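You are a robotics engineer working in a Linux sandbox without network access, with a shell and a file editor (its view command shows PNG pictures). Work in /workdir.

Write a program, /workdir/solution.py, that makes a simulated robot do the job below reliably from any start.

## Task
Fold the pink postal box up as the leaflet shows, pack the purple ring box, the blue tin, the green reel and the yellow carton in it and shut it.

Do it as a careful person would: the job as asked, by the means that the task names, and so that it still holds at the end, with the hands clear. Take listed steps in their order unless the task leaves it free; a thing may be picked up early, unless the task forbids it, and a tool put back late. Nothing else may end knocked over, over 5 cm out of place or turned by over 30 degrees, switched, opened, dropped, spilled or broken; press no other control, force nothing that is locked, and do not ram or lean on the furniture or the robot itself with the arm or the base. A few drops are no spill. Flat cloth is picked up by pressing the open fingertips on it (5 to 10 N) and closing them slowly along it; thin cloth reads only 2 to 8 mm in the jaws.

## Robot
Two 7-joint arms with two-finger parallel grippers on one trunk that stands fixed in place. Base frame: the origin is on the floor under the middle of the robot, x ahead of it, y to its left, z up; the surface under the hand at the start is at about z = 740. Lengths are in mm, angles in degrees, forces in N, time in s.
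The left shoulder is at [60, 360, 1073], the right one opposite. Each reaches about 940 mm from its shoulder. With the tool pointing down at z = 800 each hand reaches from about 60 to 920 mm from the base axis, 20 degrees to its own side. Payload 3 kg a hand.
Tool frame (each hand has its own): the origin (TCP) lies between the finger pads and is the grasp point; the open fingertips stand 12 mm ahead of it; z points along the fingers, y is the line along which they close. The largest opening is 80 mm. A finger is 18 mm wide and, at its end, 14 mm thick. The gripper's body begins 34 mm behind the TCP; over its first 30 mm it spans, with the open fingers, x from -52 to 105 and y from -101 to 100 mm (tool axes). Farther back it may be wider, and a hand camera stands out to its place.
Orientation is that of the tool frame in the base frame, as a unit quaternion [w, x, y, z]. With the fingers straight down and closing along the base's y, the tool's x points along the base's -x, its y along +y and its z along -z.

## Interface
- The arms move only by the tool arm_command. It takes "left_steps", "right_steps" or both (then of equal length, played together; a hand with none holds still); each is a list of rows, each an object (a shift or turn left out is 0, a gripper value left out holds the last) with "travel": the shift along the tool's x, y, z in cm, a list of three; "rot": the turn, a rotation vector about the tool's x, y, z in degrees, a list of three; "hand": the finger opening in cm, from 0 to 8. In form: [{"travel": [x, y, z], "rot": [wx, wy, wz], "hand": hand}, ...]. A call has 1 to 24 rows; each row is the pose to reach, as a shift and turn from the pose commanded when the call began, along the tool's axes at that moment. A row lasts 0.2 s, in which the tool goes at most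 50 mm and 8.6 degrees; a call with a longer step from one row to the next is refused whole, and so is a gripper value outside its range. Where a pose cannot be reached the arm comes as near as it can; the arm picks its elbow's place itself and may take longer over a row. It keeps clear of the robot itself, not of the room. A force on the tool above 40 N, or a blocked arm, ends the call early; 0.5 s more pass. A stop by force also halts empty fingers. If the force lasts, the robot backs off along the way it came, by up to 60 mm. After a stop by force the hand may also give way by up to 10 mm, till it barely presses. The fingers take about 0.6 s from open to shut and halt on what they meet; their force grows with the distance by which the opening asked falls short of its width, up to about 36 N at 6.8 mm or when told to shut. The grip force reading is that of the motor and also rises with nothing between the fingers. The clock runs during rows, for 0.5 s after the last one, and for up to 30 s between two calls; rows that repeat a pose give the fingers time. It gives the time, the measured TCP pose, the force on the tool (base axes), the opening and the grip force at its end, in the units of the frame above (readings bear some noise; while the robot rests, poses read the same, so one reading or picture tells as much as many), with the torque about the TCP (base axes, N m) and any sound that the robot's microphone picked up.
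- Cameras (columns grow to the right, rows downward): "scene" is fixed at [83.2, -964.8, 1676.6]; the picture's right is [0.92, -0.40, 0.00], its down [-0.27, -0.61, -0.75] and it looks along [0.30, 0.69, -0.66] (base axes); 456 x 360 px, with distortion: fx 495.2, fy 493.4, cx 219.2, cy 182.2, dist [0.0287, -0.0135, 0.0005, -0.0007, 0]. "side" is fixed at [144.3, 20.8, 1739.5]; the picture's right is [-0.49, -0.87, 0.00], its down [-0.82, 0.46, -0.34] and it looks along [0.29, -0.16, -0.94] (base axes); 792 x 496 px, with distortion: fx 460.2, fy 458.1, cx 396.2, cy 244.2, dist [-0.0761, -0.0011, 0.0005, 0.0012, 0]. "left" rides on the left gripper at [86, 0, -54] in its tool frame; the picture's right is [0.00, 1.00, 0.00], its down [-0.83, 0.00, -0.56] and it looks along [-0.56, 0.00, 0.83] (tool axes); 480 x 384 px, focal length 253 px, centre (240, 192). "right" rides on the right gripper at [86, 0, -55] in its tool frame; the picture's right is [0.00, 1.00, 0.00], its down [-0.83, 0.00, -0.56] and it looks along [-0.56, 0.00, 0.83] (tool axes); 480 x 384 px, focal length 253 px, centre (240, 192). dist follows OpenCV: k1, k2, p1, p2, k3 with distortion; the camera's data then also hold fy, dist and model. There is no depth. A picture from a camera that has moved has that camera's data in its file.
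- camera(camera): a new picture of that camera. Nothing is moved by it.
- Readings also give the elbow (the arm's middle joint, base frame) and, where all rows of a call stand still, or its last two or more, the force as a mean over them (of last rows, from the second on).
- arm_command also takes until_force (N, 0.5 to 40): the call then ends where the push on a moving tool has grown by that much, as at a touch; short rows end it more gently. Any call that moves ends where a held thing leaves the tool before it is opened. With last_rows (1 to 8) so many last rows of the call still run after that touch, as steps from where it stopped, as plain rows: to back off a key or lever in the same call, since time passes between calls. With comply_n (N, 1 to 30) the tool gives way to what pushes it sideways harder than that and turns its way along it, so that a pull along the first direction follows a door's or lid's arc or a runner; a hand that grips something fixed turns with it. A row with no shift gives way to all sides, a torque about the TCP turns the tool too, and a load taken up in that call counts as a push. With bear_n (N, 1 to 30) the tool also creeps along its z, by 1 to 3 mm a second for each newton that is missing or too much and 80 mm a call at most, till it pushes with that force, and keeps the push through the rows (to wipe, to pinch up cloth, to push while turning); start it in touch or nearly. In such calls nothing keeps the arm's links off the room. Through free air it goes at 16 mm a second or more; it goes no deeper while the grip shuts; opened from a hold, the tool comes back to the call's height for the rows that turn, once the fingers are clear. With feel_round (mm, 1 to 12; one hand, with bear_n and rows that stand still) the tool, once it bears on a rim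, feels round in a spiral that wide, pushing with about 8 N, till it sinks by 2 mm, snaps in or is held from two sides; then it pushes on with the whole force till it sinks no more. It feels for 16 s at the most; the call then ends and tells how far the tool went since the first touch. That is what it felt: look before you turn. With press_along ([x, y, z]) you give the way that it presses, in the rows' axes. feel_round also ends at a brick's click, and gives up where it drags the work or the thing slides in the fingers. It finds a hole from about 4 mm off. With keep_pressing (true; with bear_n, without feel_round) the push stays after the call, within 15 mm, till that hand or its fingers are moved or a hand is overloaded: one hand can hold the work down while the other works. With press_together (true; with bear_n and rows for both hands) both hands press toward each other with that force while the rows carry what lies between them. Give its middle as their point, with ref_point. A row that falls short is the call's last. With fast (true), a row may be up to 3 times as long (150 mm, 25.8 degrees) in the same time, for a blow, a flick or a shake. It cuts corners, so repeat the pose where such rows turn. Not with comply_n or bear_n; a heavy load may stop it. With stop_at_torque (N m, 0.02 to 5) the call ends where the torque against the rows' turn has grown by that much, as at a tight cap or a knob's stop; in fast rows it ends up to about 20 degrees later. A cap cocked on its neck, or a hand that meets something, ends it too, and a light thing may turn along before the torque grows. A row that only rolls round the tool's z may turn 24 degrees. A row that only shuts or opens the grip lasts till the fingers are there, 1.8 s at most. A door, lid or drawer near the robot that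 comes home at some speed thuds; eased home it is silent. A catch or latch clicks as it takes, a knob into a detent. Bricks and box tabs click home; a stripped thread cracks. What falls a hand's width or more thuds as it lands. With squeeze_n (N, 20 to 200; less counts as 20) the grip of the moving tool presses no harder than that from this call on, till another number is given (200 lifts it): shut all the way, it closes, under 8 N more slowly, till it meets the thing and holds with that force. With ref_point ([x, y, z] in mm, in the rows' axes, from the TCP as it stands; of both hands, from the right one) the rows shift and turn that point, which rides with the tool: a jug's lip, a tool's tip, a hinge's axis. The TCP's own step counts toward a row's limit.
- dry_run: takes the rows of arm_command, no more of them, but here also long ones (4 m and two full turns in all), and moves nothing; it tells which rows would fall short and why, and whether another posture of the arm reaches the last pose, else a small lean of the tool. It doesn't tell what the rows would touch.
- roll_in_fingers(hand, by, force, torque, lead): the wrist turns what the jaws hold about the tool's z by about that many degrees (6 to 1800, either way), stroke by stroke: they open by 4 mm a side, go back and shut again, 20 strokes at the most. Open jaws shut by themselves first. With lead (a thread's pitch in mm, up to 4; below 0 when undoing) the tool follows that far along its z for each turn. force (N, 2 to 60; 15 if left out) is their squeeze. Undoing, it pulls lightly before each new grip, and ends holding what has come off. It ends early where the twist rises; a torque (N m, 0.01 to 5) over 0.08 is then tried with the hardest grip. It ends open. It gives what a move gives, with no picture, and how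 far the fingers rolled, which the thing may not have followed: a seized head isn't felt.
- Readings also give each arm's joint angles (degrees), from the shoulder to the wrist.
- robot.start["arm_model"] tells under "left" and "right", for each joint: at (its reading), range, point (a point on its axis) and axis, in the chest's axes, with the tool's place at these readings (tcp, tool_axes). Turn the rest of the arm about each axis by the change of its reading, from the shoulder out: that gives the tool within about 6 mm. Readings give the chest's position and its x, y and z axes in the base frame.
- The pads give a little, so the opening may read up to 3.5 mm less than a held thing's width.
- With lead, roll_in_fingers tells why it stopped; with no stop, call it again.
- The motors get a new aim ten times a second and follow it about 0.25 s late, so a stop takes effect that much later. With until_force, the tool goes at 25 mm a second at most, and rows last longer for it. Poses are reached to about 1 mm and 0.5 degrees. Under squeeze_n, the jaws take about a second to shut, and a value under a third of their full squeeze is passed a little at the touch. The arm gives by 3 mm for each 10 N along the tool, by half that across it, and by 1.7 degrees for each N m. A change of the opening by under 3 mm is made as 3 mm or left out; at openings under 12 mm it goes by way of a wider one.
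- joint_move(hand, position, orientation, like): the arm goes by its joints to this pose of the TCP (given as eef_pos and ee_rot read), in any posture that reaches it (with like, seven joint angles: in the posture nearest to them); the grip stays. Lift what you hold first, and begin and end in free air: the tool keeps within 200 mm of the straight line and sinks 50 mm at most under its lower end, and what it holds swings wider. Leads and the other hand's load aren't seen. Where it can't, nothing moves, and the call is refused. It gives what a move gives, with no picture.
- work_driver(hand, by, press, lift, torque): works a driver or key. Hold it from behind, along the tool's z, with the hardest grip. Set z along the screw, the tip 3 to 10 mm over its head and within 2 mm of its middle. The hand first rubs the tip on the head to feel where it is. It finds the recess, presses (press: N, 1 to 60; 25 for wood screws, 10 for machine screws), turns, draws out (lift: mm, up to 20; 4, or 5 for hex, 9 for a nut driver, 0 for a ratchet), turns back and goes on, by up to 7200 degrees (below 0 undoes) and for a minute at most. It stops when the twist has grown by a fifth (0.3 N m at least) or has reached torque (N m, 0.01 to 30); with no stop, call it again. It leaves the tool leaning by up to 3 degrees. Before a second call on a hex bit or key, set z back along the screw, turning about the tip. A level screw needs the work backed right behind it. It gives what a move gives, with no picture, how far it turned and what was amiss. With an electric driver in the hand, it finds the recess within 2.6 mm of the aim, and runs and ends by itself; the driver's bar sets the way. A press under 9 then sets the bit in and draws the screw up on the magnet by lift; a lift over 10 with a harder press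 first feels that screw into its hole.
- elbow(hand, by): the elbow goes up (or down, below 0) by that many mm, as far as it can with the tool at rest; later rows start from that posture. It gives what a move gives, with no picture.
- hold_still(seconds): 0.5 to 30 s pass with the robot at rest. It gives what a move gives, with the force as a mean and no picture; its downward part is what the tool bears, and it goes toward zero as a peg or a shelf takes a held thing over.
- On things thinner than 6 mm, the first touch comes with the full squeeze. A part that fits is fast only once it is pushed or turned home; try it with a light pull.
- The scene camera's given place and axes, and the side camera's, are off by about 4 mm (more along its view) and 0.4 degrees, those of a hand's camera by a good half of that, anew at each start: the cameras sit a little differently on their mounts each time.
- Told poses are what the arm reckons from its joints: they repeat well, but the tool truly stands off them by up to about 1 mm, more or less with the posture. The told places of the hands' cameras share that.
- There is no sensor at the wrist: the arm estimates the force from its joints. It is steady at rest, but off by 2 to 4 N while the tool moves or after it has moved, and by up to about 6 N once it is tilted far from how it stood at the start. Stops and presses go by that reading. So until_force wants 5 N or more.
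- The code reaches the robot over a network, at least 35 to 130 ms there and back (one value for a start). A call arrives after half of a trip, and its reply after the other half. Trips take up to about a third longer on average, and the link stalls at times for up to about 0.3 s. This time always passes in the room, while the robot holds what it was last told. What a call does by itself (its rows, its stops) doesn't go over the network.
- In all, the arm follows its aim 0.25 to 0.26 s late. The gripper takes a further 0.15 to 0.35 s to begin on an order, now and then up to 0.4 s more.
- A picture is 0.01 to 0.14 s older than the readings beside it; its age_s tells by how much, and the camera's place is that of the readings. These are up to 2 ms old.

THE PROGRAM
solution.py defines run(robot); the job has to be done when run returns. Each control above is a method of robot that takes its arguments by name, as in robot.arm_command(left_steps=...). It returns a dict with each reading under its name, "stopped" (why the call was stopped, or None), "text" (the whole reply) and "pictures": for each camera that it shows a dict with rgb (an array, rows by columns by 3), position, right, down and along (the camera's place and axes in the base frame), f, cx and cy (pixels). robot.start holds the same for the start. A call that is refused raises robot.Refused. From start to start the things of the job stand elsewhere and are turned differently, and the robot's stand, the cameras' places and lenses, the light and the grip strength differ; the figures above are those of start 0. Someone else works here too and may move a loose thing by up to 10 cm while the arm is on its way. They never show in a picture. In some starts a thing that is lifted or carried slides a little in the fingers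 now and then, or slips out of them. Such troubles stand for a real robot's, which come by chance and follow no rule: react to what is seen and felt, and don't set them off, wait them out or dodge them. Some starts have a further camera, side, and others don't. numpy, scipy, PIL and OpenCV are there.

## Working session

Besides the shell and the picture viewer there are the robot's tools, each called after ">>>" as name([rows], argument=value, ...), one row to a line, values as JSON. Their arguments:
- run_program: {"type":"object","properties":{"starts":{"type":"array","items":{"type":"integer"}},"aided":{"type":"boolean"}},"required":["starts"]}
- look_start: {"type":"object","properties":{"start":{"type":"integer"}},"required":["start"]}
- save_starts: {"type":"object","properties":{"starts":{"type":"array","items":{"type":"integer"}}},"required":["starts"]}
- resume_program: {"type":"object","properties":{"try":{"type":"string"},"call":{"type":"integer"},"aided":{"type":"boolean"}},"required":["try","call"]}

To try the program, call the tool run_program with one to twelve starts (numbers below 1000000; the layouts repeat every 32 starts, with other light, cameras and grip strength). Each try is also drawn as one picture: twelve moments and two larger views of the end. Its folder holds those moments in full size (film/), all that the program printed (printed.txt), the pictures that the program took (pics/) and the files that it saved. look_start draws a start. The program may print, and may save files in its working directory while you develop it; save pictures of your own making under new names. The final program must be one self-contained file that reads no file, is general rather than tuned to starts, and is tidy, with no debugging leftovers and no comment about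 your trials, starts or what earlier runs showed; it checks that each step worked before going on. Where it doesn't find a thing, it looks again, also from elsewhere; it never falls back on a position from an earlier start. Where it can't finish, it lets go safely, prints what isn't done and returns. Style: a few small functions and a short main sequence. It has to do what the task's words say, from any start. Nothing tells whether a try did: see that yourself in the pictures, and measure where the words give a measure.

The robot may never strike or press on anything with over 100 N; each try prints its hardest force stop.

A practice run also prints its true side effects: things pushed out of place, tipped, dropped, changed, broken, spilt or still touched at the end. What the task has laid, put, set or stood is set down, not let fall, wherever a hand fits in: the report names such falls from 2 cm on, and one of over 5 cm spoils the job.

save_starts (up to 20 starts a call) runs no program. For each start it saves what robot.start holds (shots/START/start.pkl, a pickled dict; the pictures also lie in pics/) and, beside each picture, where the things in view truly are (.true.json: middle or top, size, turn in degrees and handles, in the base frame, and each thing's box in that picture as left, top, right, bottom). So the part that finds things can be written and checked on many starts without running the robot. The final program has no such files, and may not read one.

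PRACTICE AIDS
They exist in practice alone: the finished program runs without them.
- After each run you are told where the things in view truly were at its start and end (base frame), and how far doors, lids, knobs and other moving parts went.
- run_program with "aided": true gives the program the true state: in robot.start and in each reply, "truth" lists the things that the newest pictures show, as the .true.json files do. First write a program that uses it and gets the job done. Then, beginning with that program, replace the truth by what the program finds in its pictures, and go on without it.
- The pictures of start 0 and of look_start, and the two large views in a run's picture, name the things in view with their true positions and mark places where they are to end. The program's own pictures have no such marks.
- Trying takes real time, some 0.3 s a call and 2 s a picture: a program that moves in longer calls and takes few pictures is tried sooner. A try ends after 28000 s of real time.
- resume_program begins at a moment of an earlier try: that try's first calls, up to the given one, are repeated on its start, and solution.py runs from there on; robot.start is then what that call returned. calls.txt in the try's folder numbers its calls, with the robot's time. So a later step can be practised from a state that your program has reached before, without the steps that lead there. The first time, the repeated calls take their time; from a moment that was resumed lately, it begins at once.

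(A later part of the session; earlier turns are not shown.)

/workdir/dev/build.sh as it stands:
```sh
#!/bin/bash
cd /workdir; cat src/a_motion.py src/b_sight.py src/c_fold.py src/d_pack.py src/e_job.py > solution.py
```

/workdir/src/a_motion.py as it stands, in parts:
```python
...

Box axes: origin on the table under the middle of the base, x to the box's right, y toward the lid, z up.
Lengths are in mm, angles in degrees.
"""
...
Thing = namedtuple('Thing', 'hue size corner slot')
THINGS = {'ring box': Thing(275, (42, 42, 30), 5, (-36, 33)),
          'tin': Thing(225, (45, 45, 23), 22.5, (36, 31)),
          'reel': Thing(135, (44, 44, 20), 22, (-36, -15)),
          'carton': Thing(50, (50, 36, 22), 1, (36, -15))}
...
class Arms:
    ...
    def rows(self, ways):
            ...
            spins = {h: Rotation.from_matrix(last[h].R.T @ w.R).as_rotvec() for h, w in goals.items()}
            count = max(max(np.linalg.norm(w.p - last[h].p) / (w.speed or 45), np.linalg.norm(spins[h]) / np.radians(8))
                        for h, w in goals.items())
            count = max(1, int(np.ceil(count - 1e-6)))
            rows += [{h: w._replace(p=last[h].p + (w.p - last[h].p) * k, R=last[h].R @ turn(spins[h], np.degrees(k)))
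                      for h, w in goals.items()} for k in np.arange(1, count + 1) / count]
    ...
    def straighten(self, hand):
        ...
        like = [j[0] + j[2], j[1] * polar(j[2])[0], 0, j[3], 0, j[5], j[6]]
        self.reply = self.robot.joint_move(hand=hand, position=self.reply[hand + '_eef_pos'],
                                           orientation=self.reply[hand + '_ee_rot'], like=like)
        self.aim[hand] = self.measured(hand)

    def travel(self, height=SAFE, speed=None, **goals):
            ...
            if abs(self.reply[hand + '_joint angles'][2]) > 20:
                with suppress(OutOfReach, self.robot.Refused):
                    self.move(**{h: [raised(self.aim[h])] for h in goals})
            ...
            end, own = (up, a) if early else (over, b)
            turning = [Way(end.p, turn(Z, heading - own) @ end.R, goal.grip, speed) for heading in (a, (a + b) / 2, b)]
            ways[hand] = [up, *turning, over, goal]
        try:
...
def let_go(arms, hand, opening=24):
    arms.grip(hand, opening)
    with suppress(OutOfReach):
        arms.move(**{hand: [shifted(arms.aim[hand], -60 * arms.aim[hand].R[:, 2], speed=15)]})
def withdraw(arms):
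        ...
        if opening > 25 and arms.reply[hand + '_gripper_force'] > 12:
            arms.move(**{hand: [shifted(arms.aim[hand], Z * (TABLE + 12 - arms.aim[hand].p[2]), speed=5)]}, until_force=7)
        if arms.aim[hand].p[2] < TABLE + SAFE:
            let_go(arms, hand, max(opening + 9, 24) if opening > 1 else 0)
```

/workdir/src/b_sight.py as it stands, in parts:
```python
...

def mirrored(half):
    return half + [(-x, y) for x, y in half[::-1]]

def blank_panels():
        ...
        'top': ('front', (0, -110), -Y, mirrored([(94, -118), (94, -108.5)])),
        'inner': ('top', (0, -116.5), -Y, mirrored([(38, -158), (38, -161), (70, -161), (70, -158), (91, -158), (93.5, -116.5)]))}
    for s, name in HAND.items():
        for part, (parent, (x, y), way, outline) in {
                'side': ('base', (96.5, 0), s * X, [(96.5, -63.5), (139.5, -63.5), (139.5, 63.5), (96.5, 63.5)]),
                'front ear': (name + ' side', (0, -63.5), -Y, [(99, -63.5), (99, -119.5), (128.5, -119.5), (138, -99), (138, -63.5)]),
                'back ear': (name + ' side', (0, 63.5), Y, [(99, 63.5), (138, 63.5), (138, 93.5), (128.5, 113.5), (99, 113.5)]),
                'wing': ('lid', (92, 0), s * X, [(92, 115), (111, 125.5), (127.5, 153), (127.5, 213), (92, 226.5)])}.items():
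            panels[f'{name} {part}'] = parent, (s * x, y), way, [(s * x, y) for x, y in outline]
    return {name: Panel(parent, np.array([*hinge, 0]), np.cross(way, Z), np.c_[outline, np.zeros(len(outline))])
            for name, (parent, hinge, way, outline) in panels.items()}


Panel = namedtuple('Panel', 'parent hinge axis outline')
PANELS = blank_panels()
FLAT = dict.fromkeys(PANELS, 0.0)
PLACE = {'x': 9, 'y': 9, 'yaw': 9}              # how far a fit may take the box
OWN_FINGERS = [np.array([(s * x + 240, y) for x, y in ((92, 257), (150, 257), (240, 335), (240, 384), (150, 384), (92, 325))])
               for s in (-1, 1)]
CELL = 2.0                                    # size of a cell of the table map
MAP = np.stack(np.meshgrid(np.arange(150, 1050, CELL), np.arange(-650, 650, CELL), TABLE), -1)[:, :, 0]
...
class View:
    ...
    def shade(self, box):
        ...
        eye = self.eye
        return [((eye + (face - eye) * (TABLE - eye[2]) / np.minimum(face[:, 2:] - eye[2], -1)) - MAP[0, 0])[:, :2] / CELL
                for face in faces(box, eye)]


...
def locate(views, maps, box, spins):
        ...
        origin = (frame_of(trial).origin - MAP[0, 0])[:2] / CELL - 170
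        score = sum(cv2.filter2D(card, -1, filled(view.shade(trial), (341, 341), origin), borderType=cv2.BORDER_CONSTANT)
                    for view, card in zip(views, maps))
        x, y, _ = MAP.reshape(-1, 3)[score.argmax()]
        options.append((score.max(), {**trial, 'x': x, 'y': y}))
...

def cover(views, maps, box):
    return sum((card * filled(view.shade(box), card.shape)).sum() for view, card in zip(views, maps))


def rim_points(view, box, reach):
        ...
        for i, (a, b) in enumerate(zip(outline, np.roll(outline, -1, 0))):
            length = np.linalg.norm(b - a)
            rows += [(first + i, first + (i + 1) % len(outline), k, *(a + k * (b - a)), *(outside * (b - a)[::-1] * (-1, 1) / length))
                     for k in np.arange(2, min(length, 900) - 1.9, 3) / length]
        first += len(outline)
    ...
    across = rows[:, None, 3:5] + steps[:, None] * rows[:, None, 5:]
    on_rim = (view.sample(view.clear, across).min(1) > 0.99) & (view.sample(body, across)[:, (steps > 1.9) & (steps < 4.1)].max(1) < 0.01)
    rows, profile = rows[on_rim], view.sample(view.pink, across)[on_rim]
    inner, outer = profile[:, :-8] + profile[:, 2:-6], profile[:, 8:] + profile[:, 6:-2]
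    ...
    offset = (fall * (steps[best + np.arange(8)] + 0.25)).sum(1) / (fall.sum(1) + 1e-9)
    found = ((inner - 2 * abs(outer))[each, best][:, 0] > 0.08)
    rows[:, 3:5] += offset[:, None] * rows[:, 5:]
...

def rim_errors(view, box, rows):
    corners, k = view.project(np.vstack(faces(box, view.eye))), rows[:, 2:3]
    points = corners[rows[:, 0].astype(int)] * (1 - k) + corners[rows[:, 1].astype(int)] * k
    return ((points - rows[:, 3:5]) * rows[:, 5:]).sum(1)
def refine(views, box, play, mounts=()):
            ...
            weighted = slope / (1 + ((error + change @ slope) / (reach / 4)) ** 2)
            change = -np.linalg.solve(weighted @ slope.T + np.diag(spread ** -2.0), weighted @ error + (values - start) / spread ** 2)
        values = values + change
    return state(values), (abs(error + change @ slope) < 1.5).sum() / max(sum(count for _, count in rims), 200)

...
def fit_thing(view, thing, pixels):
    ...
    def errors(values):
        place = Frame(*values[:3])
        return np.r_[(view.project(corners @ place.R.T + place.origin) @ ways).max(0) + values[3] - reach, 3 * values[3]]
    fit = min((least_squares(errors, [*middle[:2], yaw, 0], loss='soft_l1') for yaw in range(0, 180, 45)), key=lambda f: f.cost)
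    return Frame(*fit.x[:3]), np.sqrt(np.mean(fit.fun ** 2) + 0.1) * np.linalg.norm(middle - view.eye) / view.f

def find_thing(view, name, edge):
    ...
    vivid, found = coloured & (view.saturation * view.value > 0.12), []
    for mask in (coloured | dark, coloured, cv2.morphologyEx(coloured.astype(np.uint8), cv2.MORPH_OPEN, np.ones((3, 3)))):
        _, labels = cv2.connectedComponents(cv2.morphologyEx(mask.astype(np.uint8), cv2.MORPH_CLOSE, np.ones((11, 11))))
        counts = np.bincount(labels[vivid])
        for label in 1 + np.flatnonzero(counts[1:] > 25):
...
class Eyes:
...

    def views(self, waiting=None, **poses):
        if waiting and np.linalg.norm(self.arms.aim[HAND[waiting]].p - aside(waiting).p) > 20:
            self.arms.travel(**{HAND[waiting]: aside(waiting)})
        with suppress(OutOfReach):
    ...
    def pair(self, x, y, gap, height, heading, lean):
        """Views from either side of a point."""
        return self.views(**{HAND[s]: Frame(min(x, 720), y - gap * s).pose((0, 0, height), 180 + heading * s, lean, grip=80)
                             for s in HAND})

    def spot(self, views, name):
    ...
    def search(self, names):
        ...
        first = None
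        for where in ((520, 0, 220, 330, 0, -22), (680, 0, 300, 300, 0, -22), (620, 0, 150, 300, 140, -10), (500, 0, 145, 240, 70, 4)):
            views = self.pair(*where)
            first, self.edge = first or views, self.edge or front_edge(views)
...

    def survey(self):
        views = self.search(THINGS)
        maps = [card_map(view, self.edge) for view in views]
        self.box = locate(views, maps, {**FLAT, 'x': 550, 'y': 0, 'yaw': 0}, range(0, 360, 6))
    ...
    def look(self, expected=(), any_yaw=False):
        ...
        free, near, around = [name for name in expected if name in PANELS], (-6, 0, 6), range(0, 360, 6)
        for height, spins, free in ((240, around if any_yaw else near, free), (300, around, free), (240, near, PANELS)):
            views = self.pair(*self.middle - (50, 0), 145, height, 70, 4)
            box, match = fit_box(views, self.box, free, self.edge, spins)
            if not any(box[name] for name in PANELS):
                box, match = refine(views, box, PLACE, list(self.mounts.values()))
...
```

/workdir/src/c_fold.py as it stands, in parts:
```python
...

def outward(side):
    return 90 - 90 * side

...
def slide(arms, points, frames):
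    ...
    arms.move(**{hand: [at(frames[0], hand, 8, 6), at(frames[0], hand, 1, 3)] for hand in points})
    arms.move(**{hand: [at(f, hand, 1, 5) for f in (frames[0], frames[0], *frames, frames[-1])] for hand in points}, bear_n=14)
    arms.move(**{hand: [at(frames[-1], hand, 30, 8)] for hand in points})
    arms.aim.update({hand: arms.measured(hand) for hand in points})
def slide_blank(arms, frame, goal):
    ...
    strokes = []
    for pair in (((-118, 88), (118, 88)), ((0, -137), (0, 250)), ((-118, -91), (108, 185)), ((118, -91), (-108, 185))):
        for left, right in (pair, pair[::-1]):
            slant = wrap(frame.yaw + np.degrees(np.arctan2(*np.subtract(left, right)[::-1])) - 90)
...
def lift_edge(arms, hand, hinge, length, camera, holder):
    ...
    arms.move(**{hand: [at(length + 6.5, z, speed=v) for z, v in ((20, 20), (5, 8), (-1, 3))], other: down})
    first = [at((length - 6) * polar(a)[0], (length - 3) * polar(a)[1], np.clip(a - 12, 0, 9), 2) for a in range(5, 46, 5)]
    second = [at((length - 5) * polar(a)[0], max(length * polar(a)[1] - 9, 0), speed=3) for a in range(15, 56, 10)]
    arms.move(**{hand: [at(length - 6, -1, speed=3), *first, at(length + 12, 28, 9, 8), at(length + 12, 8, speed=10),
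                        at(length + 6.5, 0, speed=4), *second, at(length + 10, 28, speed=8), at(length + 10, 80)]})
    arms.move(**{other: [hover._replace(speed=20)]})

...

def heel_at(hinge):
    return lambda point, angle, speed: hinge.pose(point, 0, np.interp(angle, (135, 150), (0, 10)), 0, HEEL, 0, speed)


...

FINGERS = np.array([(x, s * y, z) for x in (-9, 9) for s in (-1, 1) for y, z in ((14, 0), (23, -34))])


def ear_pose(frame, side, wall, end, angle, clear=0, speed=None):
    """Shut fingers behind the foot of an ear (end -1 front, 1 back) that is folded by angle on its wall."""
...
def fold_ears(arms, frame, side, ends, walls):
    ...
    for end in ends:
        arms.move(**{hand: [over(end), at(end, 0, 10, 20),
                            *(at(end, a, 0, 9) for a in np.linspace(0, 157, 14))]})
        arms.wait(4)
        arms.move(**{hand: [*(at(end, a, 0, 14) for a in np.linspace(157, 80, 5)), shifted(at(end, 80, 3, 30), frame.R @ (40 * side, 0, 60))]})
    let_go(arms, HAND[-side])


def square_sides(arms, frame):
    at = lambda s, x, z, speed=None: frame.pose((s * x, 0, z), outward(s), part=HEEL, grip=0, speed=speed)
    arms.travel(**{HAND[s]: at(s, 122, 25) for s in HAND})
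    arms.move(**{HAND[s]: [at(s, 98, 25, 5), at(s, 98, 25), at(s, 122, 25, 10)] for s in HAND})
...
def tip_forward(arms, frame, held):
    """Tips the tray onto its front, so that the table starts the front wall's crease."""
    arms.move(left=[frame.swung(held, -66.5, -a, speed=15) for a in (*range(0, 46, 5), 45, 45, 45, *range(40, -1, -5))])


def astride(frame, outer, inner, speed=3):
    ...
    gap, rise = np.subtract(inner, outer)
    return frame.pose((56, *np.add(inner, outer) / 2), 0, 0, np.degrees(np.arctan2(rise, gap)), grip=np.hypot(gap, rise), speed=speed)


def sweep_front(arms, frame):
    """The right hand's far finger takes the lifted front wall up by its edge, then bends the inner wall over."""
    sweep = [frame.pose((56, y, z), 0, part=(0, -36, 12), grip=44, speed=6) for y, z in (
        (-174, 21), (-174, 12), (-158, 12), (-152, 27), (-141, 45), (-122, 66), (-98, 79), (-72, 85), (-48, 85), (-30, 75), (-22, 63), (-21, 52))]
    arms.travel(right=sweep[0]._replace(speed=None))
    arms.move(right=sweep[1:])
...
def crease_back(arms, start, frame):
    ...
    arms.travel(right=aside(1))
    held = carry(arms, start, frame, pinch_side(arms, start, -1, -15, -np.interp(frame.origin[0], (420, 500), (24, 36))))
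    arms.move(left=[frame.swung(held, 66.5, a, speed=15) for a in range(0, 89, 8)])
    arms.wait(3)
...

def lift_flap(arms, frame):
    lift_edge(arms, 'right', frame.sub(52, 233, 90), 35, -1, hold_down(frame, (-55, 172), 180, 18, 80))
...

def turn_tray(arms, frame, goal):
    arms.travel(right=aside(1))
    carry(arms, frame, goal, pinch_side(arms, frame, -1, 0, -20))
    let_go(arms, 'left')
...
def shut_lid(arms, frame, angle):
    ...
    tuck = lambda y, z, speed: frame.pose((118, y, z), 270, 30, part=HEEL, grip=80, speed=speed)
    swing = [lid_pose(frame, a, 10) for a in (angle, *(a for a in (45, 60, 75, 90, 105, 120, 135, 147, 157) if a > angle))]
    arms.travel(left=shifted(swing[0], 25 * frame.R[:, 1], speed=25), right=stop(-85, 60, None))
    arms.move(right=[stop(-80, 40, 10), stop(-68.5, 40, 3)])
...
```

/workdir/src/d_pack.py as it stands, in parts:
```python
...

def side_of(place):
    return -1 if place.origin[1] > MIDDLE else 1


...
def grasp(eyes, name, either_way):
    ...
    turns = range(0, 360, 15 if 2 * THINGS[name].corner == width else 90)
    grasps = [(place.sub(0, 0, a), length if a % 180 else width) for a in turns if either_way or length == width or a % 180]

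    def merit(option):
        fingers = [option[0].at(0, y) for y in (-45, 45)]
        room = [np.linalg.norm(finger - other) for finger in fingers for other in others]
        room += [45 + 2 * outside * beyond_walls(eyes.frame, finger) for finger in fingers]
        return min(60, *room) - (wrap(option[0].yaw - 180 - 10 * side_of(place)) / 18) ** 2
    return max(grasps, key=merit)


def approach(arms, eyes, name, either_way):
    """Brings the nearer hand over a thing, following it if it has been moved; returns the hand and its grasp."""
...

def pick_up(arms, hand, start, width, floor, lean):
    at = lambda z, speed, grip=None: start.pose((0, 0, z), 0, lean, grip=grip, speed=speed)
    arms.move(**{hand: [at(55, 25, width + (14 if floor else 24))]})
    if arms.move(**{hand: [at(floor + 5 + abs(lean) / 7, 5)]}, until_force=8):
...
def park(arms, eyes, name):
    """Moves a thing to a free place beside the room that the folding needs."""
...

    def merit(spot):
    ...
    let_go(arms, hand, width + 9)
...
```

```bash
cd /workdir
python - <<'E'
import sys
sys.path.insert(0,'dev')
from ed import sub
sub('d_pack.py','''        fingers = [option[0].at(0, y) for y in (-45, 45)]
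''','''        fingers = [option[0].at(x, y) for x in (-9, 9) for y in (-46, 46)]
''',"[45 + 2 * outside *","[25 + 5 * outside *")
sub('a_motion.py',"5, (-36, 33))","5, (-36, 34))","22.5, (36, 31))","22.5, (-36, -15))","22, (-36, -15))","22, (36, 31))")
sub('e_job.py','''        return np.linalg.norm(eyes.places[name].origin - eyes.frame.at(*THINGS[name].slot)) < 8
''','''        (x, y, _), slot = (eyes.places[name].origin - eyes.frame.origin) @ eyes.frame.R, THINGS[name].slot
        return 27 < x * np.sign(slot[0]) < 60 and abs(y - slot[1]) < 8
''')
E
grep -n "THINGS = " -A4 src/a_motion.py
bash dev/rs.sh 105_start29 303 <<'E'
def misplace(name, x, y, yaw, floor):
    for _ in range(3):
        try:
            hand,start,width=approach(arms,eyes,name,True)
            pick_up(arms,hand,start,width,0,0)
            print(name,hand,set_down(arms,hand,[(eyes.frame.sub(x,y,yaw),62)],floor,0))
            let_go(arms,hand,width+9)
            eyes.places[name]=eyes.frame.sub(x,y); return
        except Trouble: withdraw(arms); eyes.search([name])
eyes.places['ring box']=eyes.frame.sub(-36,33)
misplace('tin',-68,-15,180,3)
misplace('reel',127,31,180,0)
g=grasp
def gg(*a):
    r=g(*a); print(a[1],round(wrap(r[0].yaw)),end='; '); return r
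globals()['grasp']=gg
eyes.look({'back':eyes.box['back']}); print(eyes.frame.origin)
eyes.box['base']=0
try: pack(arms,eyes)
except Trouble as t: print(t)
E
```

```text
24:THINGS = {'ring box': Thing(275, (42, 42, 30), 5, (-36, 34)),
25-          'tin': Thing(225, (45, 45, 23), 22.5, (-36, -15)),
26-          'reel': Thing(135, (44, 44, 20), 22, (36, 31)),
27-          'carton': Thing(50, (50, 36, 22), 1, (36, -15))}
28-Way = namedtuple('Way', 'p R grip speed', defaults=(None, None))
```

>>> resume_program(try="105_start29", call=306, aided=true)

```text
start 29: the program ran to its end; ended at 936 s after 78 calls; force stops 0; side effects: none; picture: runs/113_start29/film.png
truly, at the start (base frame, mm): pink postal box middle [593.0, -1.0, 741.0], turned -103.0 degrees; purple ring box middle [597.0, 196.0, 755.0], turned 174.0 degrees; pink postal box inside top [595.0, -2.0, 743.0], turned -103.0 degrees; blue tin middle [742.0, 238.0, 751.0], turned 77.0 degrees; green reel middle [536.0, -200.0, 750.0], turned 108.0 degrees; yellow carton middle [724.0, -290.0, 751.0], turned -62.0 degrees; pink postal box left front ear middle [532.0, 134.0, 741.0], turned to -0.0 degrees (shut 90.0, open 0.0); pink postal box left side middle [620.0, 114.0, 741.0], turned to 0.0 degrees (shut 90.0, open 0.0); pink postal box inner wall middle [459.0, 29.0, 741.0], turned to 0.0 degrees (shut 90.0, open 0.0); pink postal box wall top middle [483.0, 24.0, 741.0], turned to -0.0 degrees (shut 90.0, open 0.0); pink postal box front wall middle [507.0, 18.0, 741.0], turned to -0.0 degrees (shut 90.0, open 0.0); pink postal box right side middle [567.0, -117.0, 741.0], turned to 0.0 degrees (shut 90.0, open 0.0); pink postal box right front ear middle [479.0,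 -96.0, 741.0], turned to -0.0 degrees (shut 90.0, open 0.0); pink postal box right back ear middle [652.0, -136.0, 741.0], turned to 0.0 degrees (shut 90.0, open 0.0); pink postal box left back ear middle [705.0, 94.0, 741.0], turned to 0.0 degrees (shut 90.0, open 0.0); pink postal box right lid wing middle [739.0, -145.0, 741.0], turned to 0.0 degrees (shut 90.0, open 0.0)
truly, at the end (base frame, mm): pink postal box middle [506.0, -37.0, 741.0], turned -89.0 degrees; purple ring box middle [541.0, -1.0, 758.0], turned -180.0 degrees; pink postal box inside top [508.0, -37.0, 743.0], turned -89.0 degrees; blue tin middle [485.0, -1.0, 754.0], turned 80.0 degrees; green reel middle [538.0, -72.0, 753.0], turned -64.0 degrees; yellow carton middle [491.0, -72.0, 754.0], turned -89.0 degrees; pink postal box left back ear middle [569.0, 36.0, 763.0], turned to 88.3 degrees (shut 90.0, open 0.0); pink postal box lid middle [662.0, -34.0, 796.0], turned to -0.3 degrees (shut 90.0, open 0.0); pink postal box back wall middle [591.0, -35.0, 753.0], turned to 31.7 degrees (shut 90.0, open 0.0); pink postal box wall top middle [442.0, -38.0, 785.0], turned to 87.0 degrees (shut 90.0, open 0.0); pink postal box left lid wing middle [654.0, 57.0, 811.0], turned to 91.9 degrees (shut 90.0, open 0.0); pink postal box right back ear middle [571.0, -108.0, 763.0], turned to 87.7 degrees (shut 90.0, open 0.0); pink postal box left side middle [504.0, 60.0, 763.0], turned to 89.9 degrees (shut 90.0, open 0.0); pink postal box inner wall middle [446.0, -38.0, 764.0], turned to 92.1 degrees (shut 90.0, open 0.0); pink postal box lid flap middle [712.0, -33.0, 845.0], turned to 65.4 degrees (shut 90.0, open 0.0); pink postal box right lid wing middle [657.0, -125.0, 811.0], turned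 to 93.5 degrees (shut 90.0, open 0.0)
truly, parts that move: pink postal box left front ear turns from 90 (shut) to 0 (open) degrees: -0 at the start, -0 to -0 on the way, -0 at the end; pink postal box left side turns from 90 (shut) to 0 (open) degrees: 0 at the start, 0 to 89.9 on the way, 89.9 at the end; pink postal box inner wall turns from 90 (shut) to 0 (open) degrees: 0 at the start, 0 to 92.1 on the way, 92.1 at the end; pink postal box wall top turns from 90 (shut) to 0 (open) degrees: -0 at the start, -0 to 87 on the way, 87 at the end; pink postal box front wall turns from 90 (shut) to 0 (open) degrees: -0 at the start, -0 to 89.3 on the way, 89.3 at the end; pink postal box right side turns from 90 (shut) to 0 (open) degrees: 0 at the start, 0 to 89 on the way, 89 at the end; pink postal box right front ear turns from 90 (shut) to 0 (open) degrees: -0 at the start, -0 to -0 on the way, -0 at the end; pink postal box right back ear turns from 90 (shut) to 0 (open) degrees: 0 at the start, 0 to 87.8 on the way, 87.7 at the end
tin left True
reel right True
[507.1 -36.3 740. ]
tin 104;  #28 tin off [ 2.9 -6.1]
tin 119; reel -106; reel -105; carton -156; carton -152;
```

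```bash
cd /workdir
cp -r src /tmp/src_113; bash dev/build.sh; python - <<'E'
import ast,re,collections
s=open('solution.py').read(); t=ast.parse(s)
names=collections.Counter(re.findall(r'\w+',s))
for n in ast.walk(t):
    if isinstance(n,(ast.FunctionDef,ast.ClassDef)) and names[n.name]<2: print('unused',n.name)
    if isinstance(n,ast.FunctionDef):
        used={m.id for m in ast.walk(n) if isinstance(m,ast.Name) and isinstance(m.ctx,ast.Load)}
        st={m.id for m in ast.walk(n) if isinstance(m,ast.Name) and isinstance(m.ctx,ast.Store)}|{a.arg for a in n.args.args}
        if st-used-{'_','self'}: print(n.name,st-used-{'_','self'})
for n in t.body:
    if isinstance(n,ast.Assign):
        for m in ast.walk(n.targets[0]):
            if isinstance(m,ast.Name) and names[m.id]<2: print('unused',m.id)
E
awk 'length>120{print FILENAME":"FNR":"$0}' src/[a-e]_*.py | sed 's/^src.//' | cut -c1-60 | wc -l; cat dev/ed.py
```

```text
approach {'arms'}
unused run
30
def sub(p,*pairs):
    p='/workdir/src/'+p; s=open(p).read()
    for a,b in zip(pairs[::2],pairs[1::2]):
        assert s.count(a)==1,(a,s.count(a)); s=s.replace(a,b)
    open(p,'w').write(s)
```

```bash
cd /workdir && python - <<'E'
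import sys
sys.path.insert(0,'dev')
from ed import sub
sub('a_motion.py',
'''            count = max(max(np.linalg.norm(w.p - last[h].p) / (w.speed or 45), np.linalg.norm(spins[h]) / np.radians(8))
                        for h, w in goals.items())
            count = max(1, int(np.ceil(count - 1e-6)))
''','''            lengths = [np.linalg.norm(w.p - last[h].p) / (w.speed or 45) for h, w in goals.items()]
            lengths += [np.linalg.norm(spin) / np.radians(8) for spin in spins.values()]
            count = max(1, int(np.ceil(max(lengths) - 1e-6)))
''',
'''            turning = [Way(end.p, turn(Z, heading - own) @ end.R, goal.grip, speed) for heading in (a, (a + b) / 2, b)]
''','''            turning = [Way(end.p, turn(Z, c - own) @ end.R, goal.grip, speed) for c in (a, (a + b) / 2, b)]
''',
'''            arms.move(**{hand: [shifted(arms.aim[hand], Z * (TABLE + 12 - arms.aim[hand].p[2]), speed=5)]}, until_force=7)
''','''            down = shifted(arms.aim[hand], Z * (TABLE + 12 - arms.aim[hand].p[2]), speed=5)
            arms.move(**{hand: [down]}, until_force=7)
''',
"Way = namedtuple('Way', 'p R grip speed', defaults=(None, None))","Way = namedtuple('Way', 'p R grip speed', defaults=(None, None))    # speed is in mm a row",
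'''Box axes: origin on the table under the middle of the base, x to the box's right, y toward the lid, z up.
''','''The hand cameras measure the box and the things before and after each step; a step that fell short is repeated.
Box axes: origin on the table under the middle of the base, x to the box's right, y toward the lid, z up.
''')
sub('b_sight.py',
'''def mirrored(half):
''','''Panel = namedtuple('Panel', 'parent hinge axis outline')


def mirrored(half):
''',
'''        'inner': ('top', (0, -116.5), -Y, mirrored([(38, -158), (38, -161), (70, -161), (70, -158), (91, -158), (93.5, -116.5)]))}
    for s, name in HAND.items():
        for part, (parent, (x, y), way, outline) in {
                'side': ('base', (96.5, 0), s * X, [(96.5, -63.5), (139.5, -63.5), (139.5, 63.5), (96.5, 63.5)]),
                'front ear': (name + ' side', (0, -63.5), -Y, [(99, -63.5), (99, -119.5), (128.5, -119.5), (138, -99), (138, -63.5)]),
                'back ear': (name + ' side', (0, 63.5), Y, [(99, 63.5), (138, 63.5), (138, 93.5), (128.5, 113.5), (99, 113.5)]),
                'wing': ('lid', (92, 0), s * X, [(92, 115), (111, 125.5), (127.5, 153), (127.5, 213), (92, 226.5)])}.items():
''','''        'inner': ('top', (0, -116.5), -Y,
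                  mirrored([(38, -158), (38, -161), (70, -161), (70, -158), (91, -158), (93.5, -116.5)]))}
    for s, name in HAND.items():
        paired = {
            'side': ('base', (96.5, 0), s * X, [(96.5, -63.5), (139.5, -63.5), (139.5, 63.5), (96.5, 63.5)]),
            'front ear': (name + ' side', (0, -63.5), -Y,
                          [(99, -63.5), (99, -119.5), (128.5, -119.5), (138, -99), (138, -63.5)]),
            'back ear': (name + ' side', (0, 63.5), Y,
                         [(99, 63.5), (138, 63.5), (138, 93.5), (128.5, 113.5), (99, 113.5)]),
            'wing': ('lid', (92, 0), s * X, [(92, 115), (111, 125.5), (127.5, 153), (127.5, 213), (92, 226.5)])}
        for part, (parent, (x, y), way, outline) in paired.items():
''',
'''Panel = namedtuple('Panel', 'parent hinge axis outline')
PANELS''','PANELS',
'''PLACE = {'x': 9, 'y': 9, 'yaw': 9}              # how far a fit may take the box
OWN_FINGERS = [np.array([(s * x + 240, y) for x, y in ((92, 257), (150, 257), (240, 335), (240, 384), (150, 384), (92, 325))])
               for s in (-1, 1)]
''','''PLACE = {'x': 9, 'y': 9, 'yaw': 9}            # how far a fit may take the box
OWN_FINGERS = [np.array([(92, 257), (150, 257), (240, 335), (240, 384), (150, 384), (92, 325)]) * (s, 1) + (240, 0)
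               for s in (-1, 1)]              # the pixels that the open fingers cover
''',
'''        return [((eye + (face - eye) * (TABLE - eye[2]) / np.minimum(face[:, 2:] - eye[2], -1)) - MAP[0, 0])[:, :2] / CELL
                for face in faces(box, eye)]
''','''        cast = lambda face: eye + (face - eye) * (TABLE - eye[2]) / np.minimum(face[:, 2:] - eye[2], -1)
        return [(cast(face) - MAP[0, 0])[:, :2] / CELL for face in faces(box, eye)]
''',
'''        score = sum(cv2.filter2D(card, -1, filled(view.shade(trial), (341, 341), origin), borderType=cv2.BORDER_CONSTANT)
                    for view, card in zip(views, maps))
''','''        shapes = [filled(view.shade(trial), (341, 341), origin) for view in views]
        score = sum(cv2.filter2D(card, -1, shape, borderType=cv2.BORDER_CONSTANT) for card, shape in zip(maps, shapes))
''',
'''            length = np.linalg.norm(b - a)
            rows += [(first + i, first + (i + 1) % len(outline), k, *(a + k * (b - a)), *(outside * (b - a)[::-1] * (-1, 1) / length))
''','''            length, normal = np.linalg.norm(b - a), outside * (b - a)[::-1] * (-1, 1)
            rows += [(first + i, first + (i + 1) % len(outline), k, *(a + k * (b - a)), *(normal / length))
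''',
'''    on_rim = (view.sample(view.clear, across).min(1) > 0.99) & (view.sample(body, across)[:, (steps > 1.9) & (steps < 4.1)].max(1) < 0.01)
''','''    beyond = view.sample(body, across)[:, (steps > 1.9) & (steps < 4.1)]
    on_rim = (view.sample(view.clear, across).min(1) > 0.99) & (beyond.max(1) < 0.01)
''',
"found = ((inner - 2 * abs(outer))[each, best][:, 0] > 0.08)","found = (inner - 2 * abs(outer))[each, best][:, 0] > 0.08",
'''            change = -np.linalg.solve(weighted @ slope.T + np.diag(spread ** -2.0), weighted @ error + (values - start) / spread ** 2)
''','''            change = -np.linalg.solve(weighted @ slope.T + np.diag(spread ** -2.0),
                                      weighted @ error + (values - start) / spread ** 2)
''',
'''        return np.r_[(view.project(corners @ place.R.T + place.origin) @ ways).max(0) + values[3] - reach, 3 * values[3]]
    fit = min((least_squares(errors, [*middle[:2], yaw, 0], loss='soft_l1') for yaw in range(0, 180, 45)), key=lambda f: f.cost)
''','''        outline = view.project(corners @ place.R.T + place.origin)
        return np.r_[(outline @ ways).max(0) + values[3] - reach, 3 * values[3]]
    fits = [least_squares(errors, [*middle[:2], yaw, 0], loss='soft_l1') for yaw in range(0, 180, 45)]
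    fit = min(fits, key=lambda fit: fit.cost)
''',
'''    for mask in (coloured | dark, coloured, cv2.morphologyEx(coloured.astype(np.uint8), cv2.MORPH_OPEN, np.ones((3, 3)))):
        _, labels = cv2.connectedComponents(cv2.morphologyEx(mask.astype(np.uint8), cv2.MORPH_CLOSE, np.ones((11, 11))))
''','''    morph = lambda mask, way, size: cv2.morphologyEx(mask.astype(np.uint8), way, np.ones((size, size)))
    for mask in (coloured | dark, coloured, morph(coloured, cv2.MORPH_OPEN, 3)):
        _, labels = cv2.connectedComponents(morph(mask, cv2.MORPH_CLOSE, 11))
''',
'''        return self.views(**{HAND[s]: Frame(min(x, 720), y - gap * s).pose((0, 0, height), 180 + heading * s, lean, grip=80)
                             for s in HAND})
''','''        at = lambda s: Frame(min(x, 720), y - gap * s).pose((0, 0, height), 180 + heading * s, lean, grip=80)
        return self.views(**{HAND[s]: at(s) for s in HAND})
''',
'''        for where in ((520, 0, 220, 330, 0, -22), (680, 0, 300, 300, 0, -22), (620, 0, 150, 300, 140, -10), (500, 0, 145, 240, 70, 4)):
''','''        for where in LOOKOUTS:
''',
'''CELL = 2.0 ''','''LOOKOUTS = ((520, 0, 220, 330, 0, -22), (680, 0, 300, 300, 0, -22),      # x, y, gap, height, heading, lean
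            (620, 0, 150, 300, 140, -10), (500, 0, 145, 240, 70, 4))
CELL = 2.0 ''',
'''        for height, spins, free in ((240, around if any_yaw else near, free), (300, around, free), (240, near, PANELS)):
            views = self.pair(*self.middle - (50, 0), 145, height, 70, 4)
            box, match = fit_box(views, self.box, free, self.edge, spins)
''','''        tries = ((240, around if any_yaw else near, free), (300, around, free), (240, near, PANELS))
        for height, spins, hinges in tries:
            views = self.pair(*self.middle - (50, 0), 145, height, 70, 4)
            box, match = fit_box(views, self.box, hinges, self.edge, spins)
''',
'''    def views(self, waiting=None, **poses):
''','''    def views(self, waiting=None, **poses):
        """Pictures from these poses, with the hand on the waiting side out of the way."""
''',
'''    def survey(self):
''','''    def survey(self):
        """Finds the things and the flat blank."""
''',
'''def cover(views, maps, box):
''','''def cover(views, maps, box):
    """How much card the box covers, less what else it covers."""
''',
'''def rim_errors(view, box, rows):
''','''def rim_errors(view, box, rows):
    """How far, in pixels, the box's outline lies from the edges found."""
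''')
sub('c_fold.py',
'''    arms.move(**{hand: [at(f, hand, 1, 5) for f in (frames[0], frames[0], *frames, frames[-1])] for hand in points}, bear_n=14)
''','''    stroke = (frames[0], frames[0], *frames, frames[-1])
    arms.move(**{hand: [at(frame, hand, 1, 5) for frame in stroke] for hand in points}, bear_n=14)
''',
'''    for pair in (((-118, 88), (118, 88)), ((0, -137), (0, 250)), ((-118, -91), (108, 185)), ((118, -91), (-108, 185))):
''','''    for pair in HANDHOLDS:
''',
'''def outward(side):
    return''','''HANDHOLDS = (((-118, 88), (118, 88)), ((0, -137), (0, 250)), ((-118, -91), (108, 185)), ((118, -91), (-108, 185)))
FINGERS = np.array([(x, s * y, z) for x in (-9, 9) for s in (-1, 1) for y, z in ((14, 0), (23, -34))])    # when shut


def outward(side):
    """The heading that points away from the box's middle."""
    return''',
'''FINGERS = np.array([(x, s * y, z) for x in (-9, 9) for s in (-1, 1) for y, z in ((14, 0), (23, -34))])


def ear_pose''','def ear_pose',
'''    first = [at((length - 6) * polar(a)[0], (length - 3) * polar(a)[1], np.clip(a - 12, 0, 9), 2) for a in range(5, 46, 5)]
    second = [at((length - 5) * polar(a)[0], max(length * polar(a)[1] - 9, 0), speed=3) for a in range(15, 56, 10)]
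    arms.move(**{hand: [at(length - 6, -1, speed=3), *first, at(length + 12, 28, 9, 8), at(length + 12, 8, speed=10),
                        at(length + 6.5, 0, speed=4), *second, at(length + 10, 28, speed=8), at(length + 10, 80)]})
''','''    lift = [at(*polar(a) * (length - 6, length - 3), np.clip(a - 12, 0, 9), 2) for a in range(5, 46, 5)]
    under = [at(length + 12, 28, 9, 8), at(length + 12, 8, speed=10), at(length + 6.5, 0, speed=4)]
    rise = [at((length - 5) * polar(a)[0], max(length * polar(a)[1] - 9, 0), speed=3) for a in range(15, 56, 10)]
    away = [at(length + 10, 28, speed=8), at(length + 10, 80)]
    arms.move(**{hand: [at(length - 6, -1, speed=3), *lift, *under, *rise, *away]})
''',
'''def heel_at(hinge):
''','''def heel_at(hinge):
    """Poses in which the heel of the shut fingers pushes a panel about this hinge."""
''',
'''        arms.move(**{hand: [over(end), at(end, 0, 10, 20),
                            *(at(end, a, 0, 9) for a in np.linspace(0, 157, 14))]})
        arms.wait(4)
        arms.move(**{hand: [*(at(end, a, 0, 14) for a in np.linspace(157, 80, 5)), shifted(at(end, 80, 3, 30), frame.R @ (40 * side, 0, 60))]})
''','''        arms.move(**{hand: [over(end), at(end, 0, 10, 20), *(at(end, a, 0, 9) for a in np.linspace(0, 157, 14))]})
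        arms.wait(4)
        away = shifted(at(end, 80, 3, 30), frame.R @ (40 * side, 0, 60))
        arms.move(**{hand: [*(at(end, a, 0, 14) for a in np.linspace(157, 80, 5)), away]})
''',
'''def square_sides(arms, frame):
''','''def square_sides(arms, frame):
    """Both hands push the side walls upright."""
''',
'''    arms.move(left=[frame.swung(held, -66.5, -a, speed=15) for a in (*range(0, 46, 5), 45, 45, 45, *range(40, -1, -5))])
''','''    angles = (*range(0, 46, 5), 45, 45, 45, *range(40, -1, -5))
    arms.move(left=[frame.swung(held, -66.5, -a, speed=15) for a in angles])
''',
'''    return frame.pose((56, *np.add(inner, outer) / 2), 0, 0, np.degrees(np.arctan2(rise, gap)), grip=np.hypot(gap, rise), speed=speed)
''','''    roll = np.degrees(np.arctan2(rise, gap))
    return frame.pose((56, *np.add(inner, outer) / 2), 0, 0, roll, grip=np.hypot(gap, rise), speed=speed)
''',
'''    sweep = [frame.pose((56, y, z), 0, part=(0, -36, 12), grip=44, speed=6) for y, z in (
        (-174, 21), (-174, 12), (-158, 12), (-152, 27), (-141, 45), (-122, 66), (-98, 79), (-72, 85), (-48, 85), (-30, 75), (-22, 63), (-21, 52))]
''','''    arc = ((-174, 21), (-174, 12), (-158, 12), (-152, 27), (-141, 45), (-122, 66),
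           (-98, 79), (-72, 85), (-48, 85), (-30, 75), (-22, 63), (-21, 52))
    sweep = [frame.pose((56, y, z), 0, part=(0, -36, 12), grip=44, speed=6) for y, z in arc]
''',
'''def lift_flap(arms, frame):''','''def lift_flap(arms, frame):''',
'''def turn_tray(arms, frame, goal):
''','''def turn_tray(arms, frame, goal):
    """Brings the packed tray round, so that each hand has room on its side of the lid."""
''',
'''    swing = [lid_pose(frame, a, 10) for a in (angle, *(a for a in (45, 60, 75, 90, 105, 120, 135, 147, 157) if a > angle))]
''','''    angles = [angle] + [a for a in (45, 60, 75, 90, 105, 120, 135, 147, 157) if a > angle]
    swing = [lid_pose(frame, a, 10) for a in angles]
''',
'''    held = carry(arms, start, frame, pinch_side(arms, start, -1, -15, -np.interp(frame.origin[0], (420, 500), (24, 36))))
''','''    lean = -np.interp(frame.origin[0], (420, 500), (24, 36))
    held = carry(arms, start, frame, pinch_side(arms, start, -1, -15, lean))
''')
sub('d_pack.py',
"def approach(arms, eyes, name, either_way):","def approach(eyes, name, either_way):",
"approach(arms, eyes, name, True)","approach(eyes, name, True)","approach(arms, eyes, name, False)","approach(eyes, name, False)",
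'''def side_of(place):
''','''def side_of(place):
    """The side whose hand is nearer."""
''',
'''    grasps = [(place.sub(0, 0, a), length if a % 180 else width) for a in turns if either_way or length == width or a % 180]
''','''    turns = [a for a in turns if either_way or length == width or a % 180]
''',
"    return max(grasps, key=merit)","    return max(((place.sub(0, 0, a), length if a % 180 else width) for a in turns), key=merit)",
'''def pick_up(arms, hand, start, width, floor, lean):
''','''def pick_up(arms, hand, start, width, floor, lean):
    """Goes down round a thing, stopping at a touch, and takes it with a light grip."""
''',
'''        room = [110, 35 + clearance(spot, eyes.frame, bench(eyes)), 35 + clearance(spot, eyes.frame, eyes.frame.sub(0, 33))]
        room += [np.linalg.norm(spot.origin - place.origin) for other, place in eyes.places.items() if other != name]
        return min(room) - np.linalg.norm(spot.origin - start.origin) / 50
    side = -1 if hand == 'left' else 1
    spot = max((Frame(max(eyes.edge + 70, 450) + x, MIDDLE - side * y, 180) for x in range(0, 201, 50) for y in (325, 385)), key=merit)
    pick_up(arms, hand, start, width, 0, lean_at(start))
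    set_down(arms, hand, [(spot.sub(0, 0, 0 if width == THINGS[name].size[0] else 90 * side), 45)], 0, lean_at(start))
''','''        room = [35 + clearance(spot, eyes.frame, goal) for goal in (bench(eyes), eyes.frame.sub(0, 33))]
        room += [np.linalg.norm(spot.origin - place.origin) for other, place in eyes.places.items() if other != name]
        return min(110, *room) - np.linalg.norm(spot.origin - start.origin) / 50
    side, nearest = -1 if hand == 'left' else 1, max(eyes.edge + 70, 450)
    spot = max((Frame(nearest + x, MIDDLE - side * y, 180) for x in range(0, 201, 50) for y in (325, 385)), key=merit)
    pick_up(arms, hand, start, width, 0, lean_at(start))
    set_down(arms, hand, [(spot.sub(0, 0, 0 if width == THINGS[name].size[0] else 90 * side), 45)], 0, lean_at(start))
''',
'''    route = [(start, 45), *[(frame.sub(np.sign(across) * 240, y, 270), 45)] * int(abs(across) > 240), (frame.sub(x, y, 270), 62)]
    pick_up(arms, hand, start, width, floor, 0)
    if not set_down(arms, hand, route[1:], 3, 0):
        set_down(arms, hand, [(frame, 62) for frame, _ in route[-2::-1]], floor, 0)
''','''    beside = [frame.sub(np.sign(across) * 240, y, 270)] if abs(across) > 240 else []
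    pick_up(arms, hand, start, width, floor, 0)
    if not set_down(arms, hand, [(place, 45) for place in beside] + [(frame.sub(x, y, 270), 62)], 3, 0):
        set_down(arms, hand, [(place, 62) for place in (*beside, start)], floor, 0)
''')
sub('e_job.py',
"PROPPED = {'base': 39, 'back': 0}","PROPPED = {'base': 39, 'back': 0}             # the tray tipped back by its crease, the lid flat on the table",
'''    return np.linalg.norm(eyes.frame.origin - goal.origin) < distance and abs(wrap(eyes.frame.yaw - goal.yaw)) < 4
''','''    return np.linalg.norm(eyes.frame.origin - goal.origin) < distance and abs(wrap(eyes.frame.yaw - goal.yaw)) < 4
''',
'''    eyes.survey()
    for name in THINGS:
        repeat(arms, lambda: park(arms, eyes, name), lambda: eyes.search([name]),
               lambda: clearance(eyes.places[name], eyes.frame, bench(eyes)) > 38 and abs(lean_at(eyes.places[name])) < 5, 4)
''','''    eyes.survey()
    handy = lambda place: clearance(place, eyes.frame, bench(eyes)) > 38 and abs(lean_at(place)) < 5
    for name in THINGS:
        repeat(arms, lambda: park(arms, eyes, name), lambda: eyes.search([name]), lambda: handy(eyes.places[name]), 4)
''',
'''        repeat(arms, lambda: fold_ears(arms, eyes.frame, side, open_ends(), walls()),
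               lambda: eyes.look({'left side': 76, 'right side': 76, **dict.fromkeys(ears.values(), 88)}), lambda: not open_ends())
''','''        expected = {'left side': 76, 'right side': 76, **dict.fromkeys(ears.values(), 88)}
        repeat(arms, lambda: fold_ears(arms, eyes.frame, side, open_ends(), walls()), lambda: eyes.look(expected),
               lambda: not open_ends())
''',
'''    repeat(arms, lambda: stand_tray(arms, eyes.frame, eyes.box['base'], eyes.edge), lambda: eyes.look({'base': 0, 'back': 37}),
           lambda: eyes.box['base'] < 6)
''','''    repeat(arms, lambda: stand_tray(arms, eyes.frame, eyes.box['base'], eyes.edge),
           lambda: eyes.look({'base': 0, 'back': 37}), lambda: eyes.box['base'] < 6)
''')
E
awk 'length>120{print FILENAME":"FNR":"$0}' src/[a-e]_*.py; bash dev/build.sh; python -c "import solution"; python dev/replay.py runs/105_start20 runs/105_start13 2>&1 | tail -8
```

```text
runs/105_start20 398.0 
runs/105_start13 458.0 
```

```bash
cd /workdir && python - <<'E'
import sys
sys.path.insert(0,'dev')
from ed import sub
sub('a_motion.py','''        self.reply = self.robot.joint_move(hand=hand, position=self.reply[hand + '_eef_pos'],
                                           orientation=self.reply[hand + '_ee_rot'], like=like)
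''','''        with suppress(self.robot.Refused):
            self.reply = self.robot.joint_move(hand=hand, position=self.reply[hand + '_eef_pos'],
                                               orientation=self.reply[hand + '_ee_rot'], like=like)
''',"with suppress(OutOfReach, self.robot.Refused):","with suppress(OutOfReach):")
E
bash dev/build.sh; python -c "import solution"; wc -l solution.py; md5sum solution.py
```

```text
1106 solution.py
a6fd9557dc0d171d687dd38ca1c2dc96  solution.py
```

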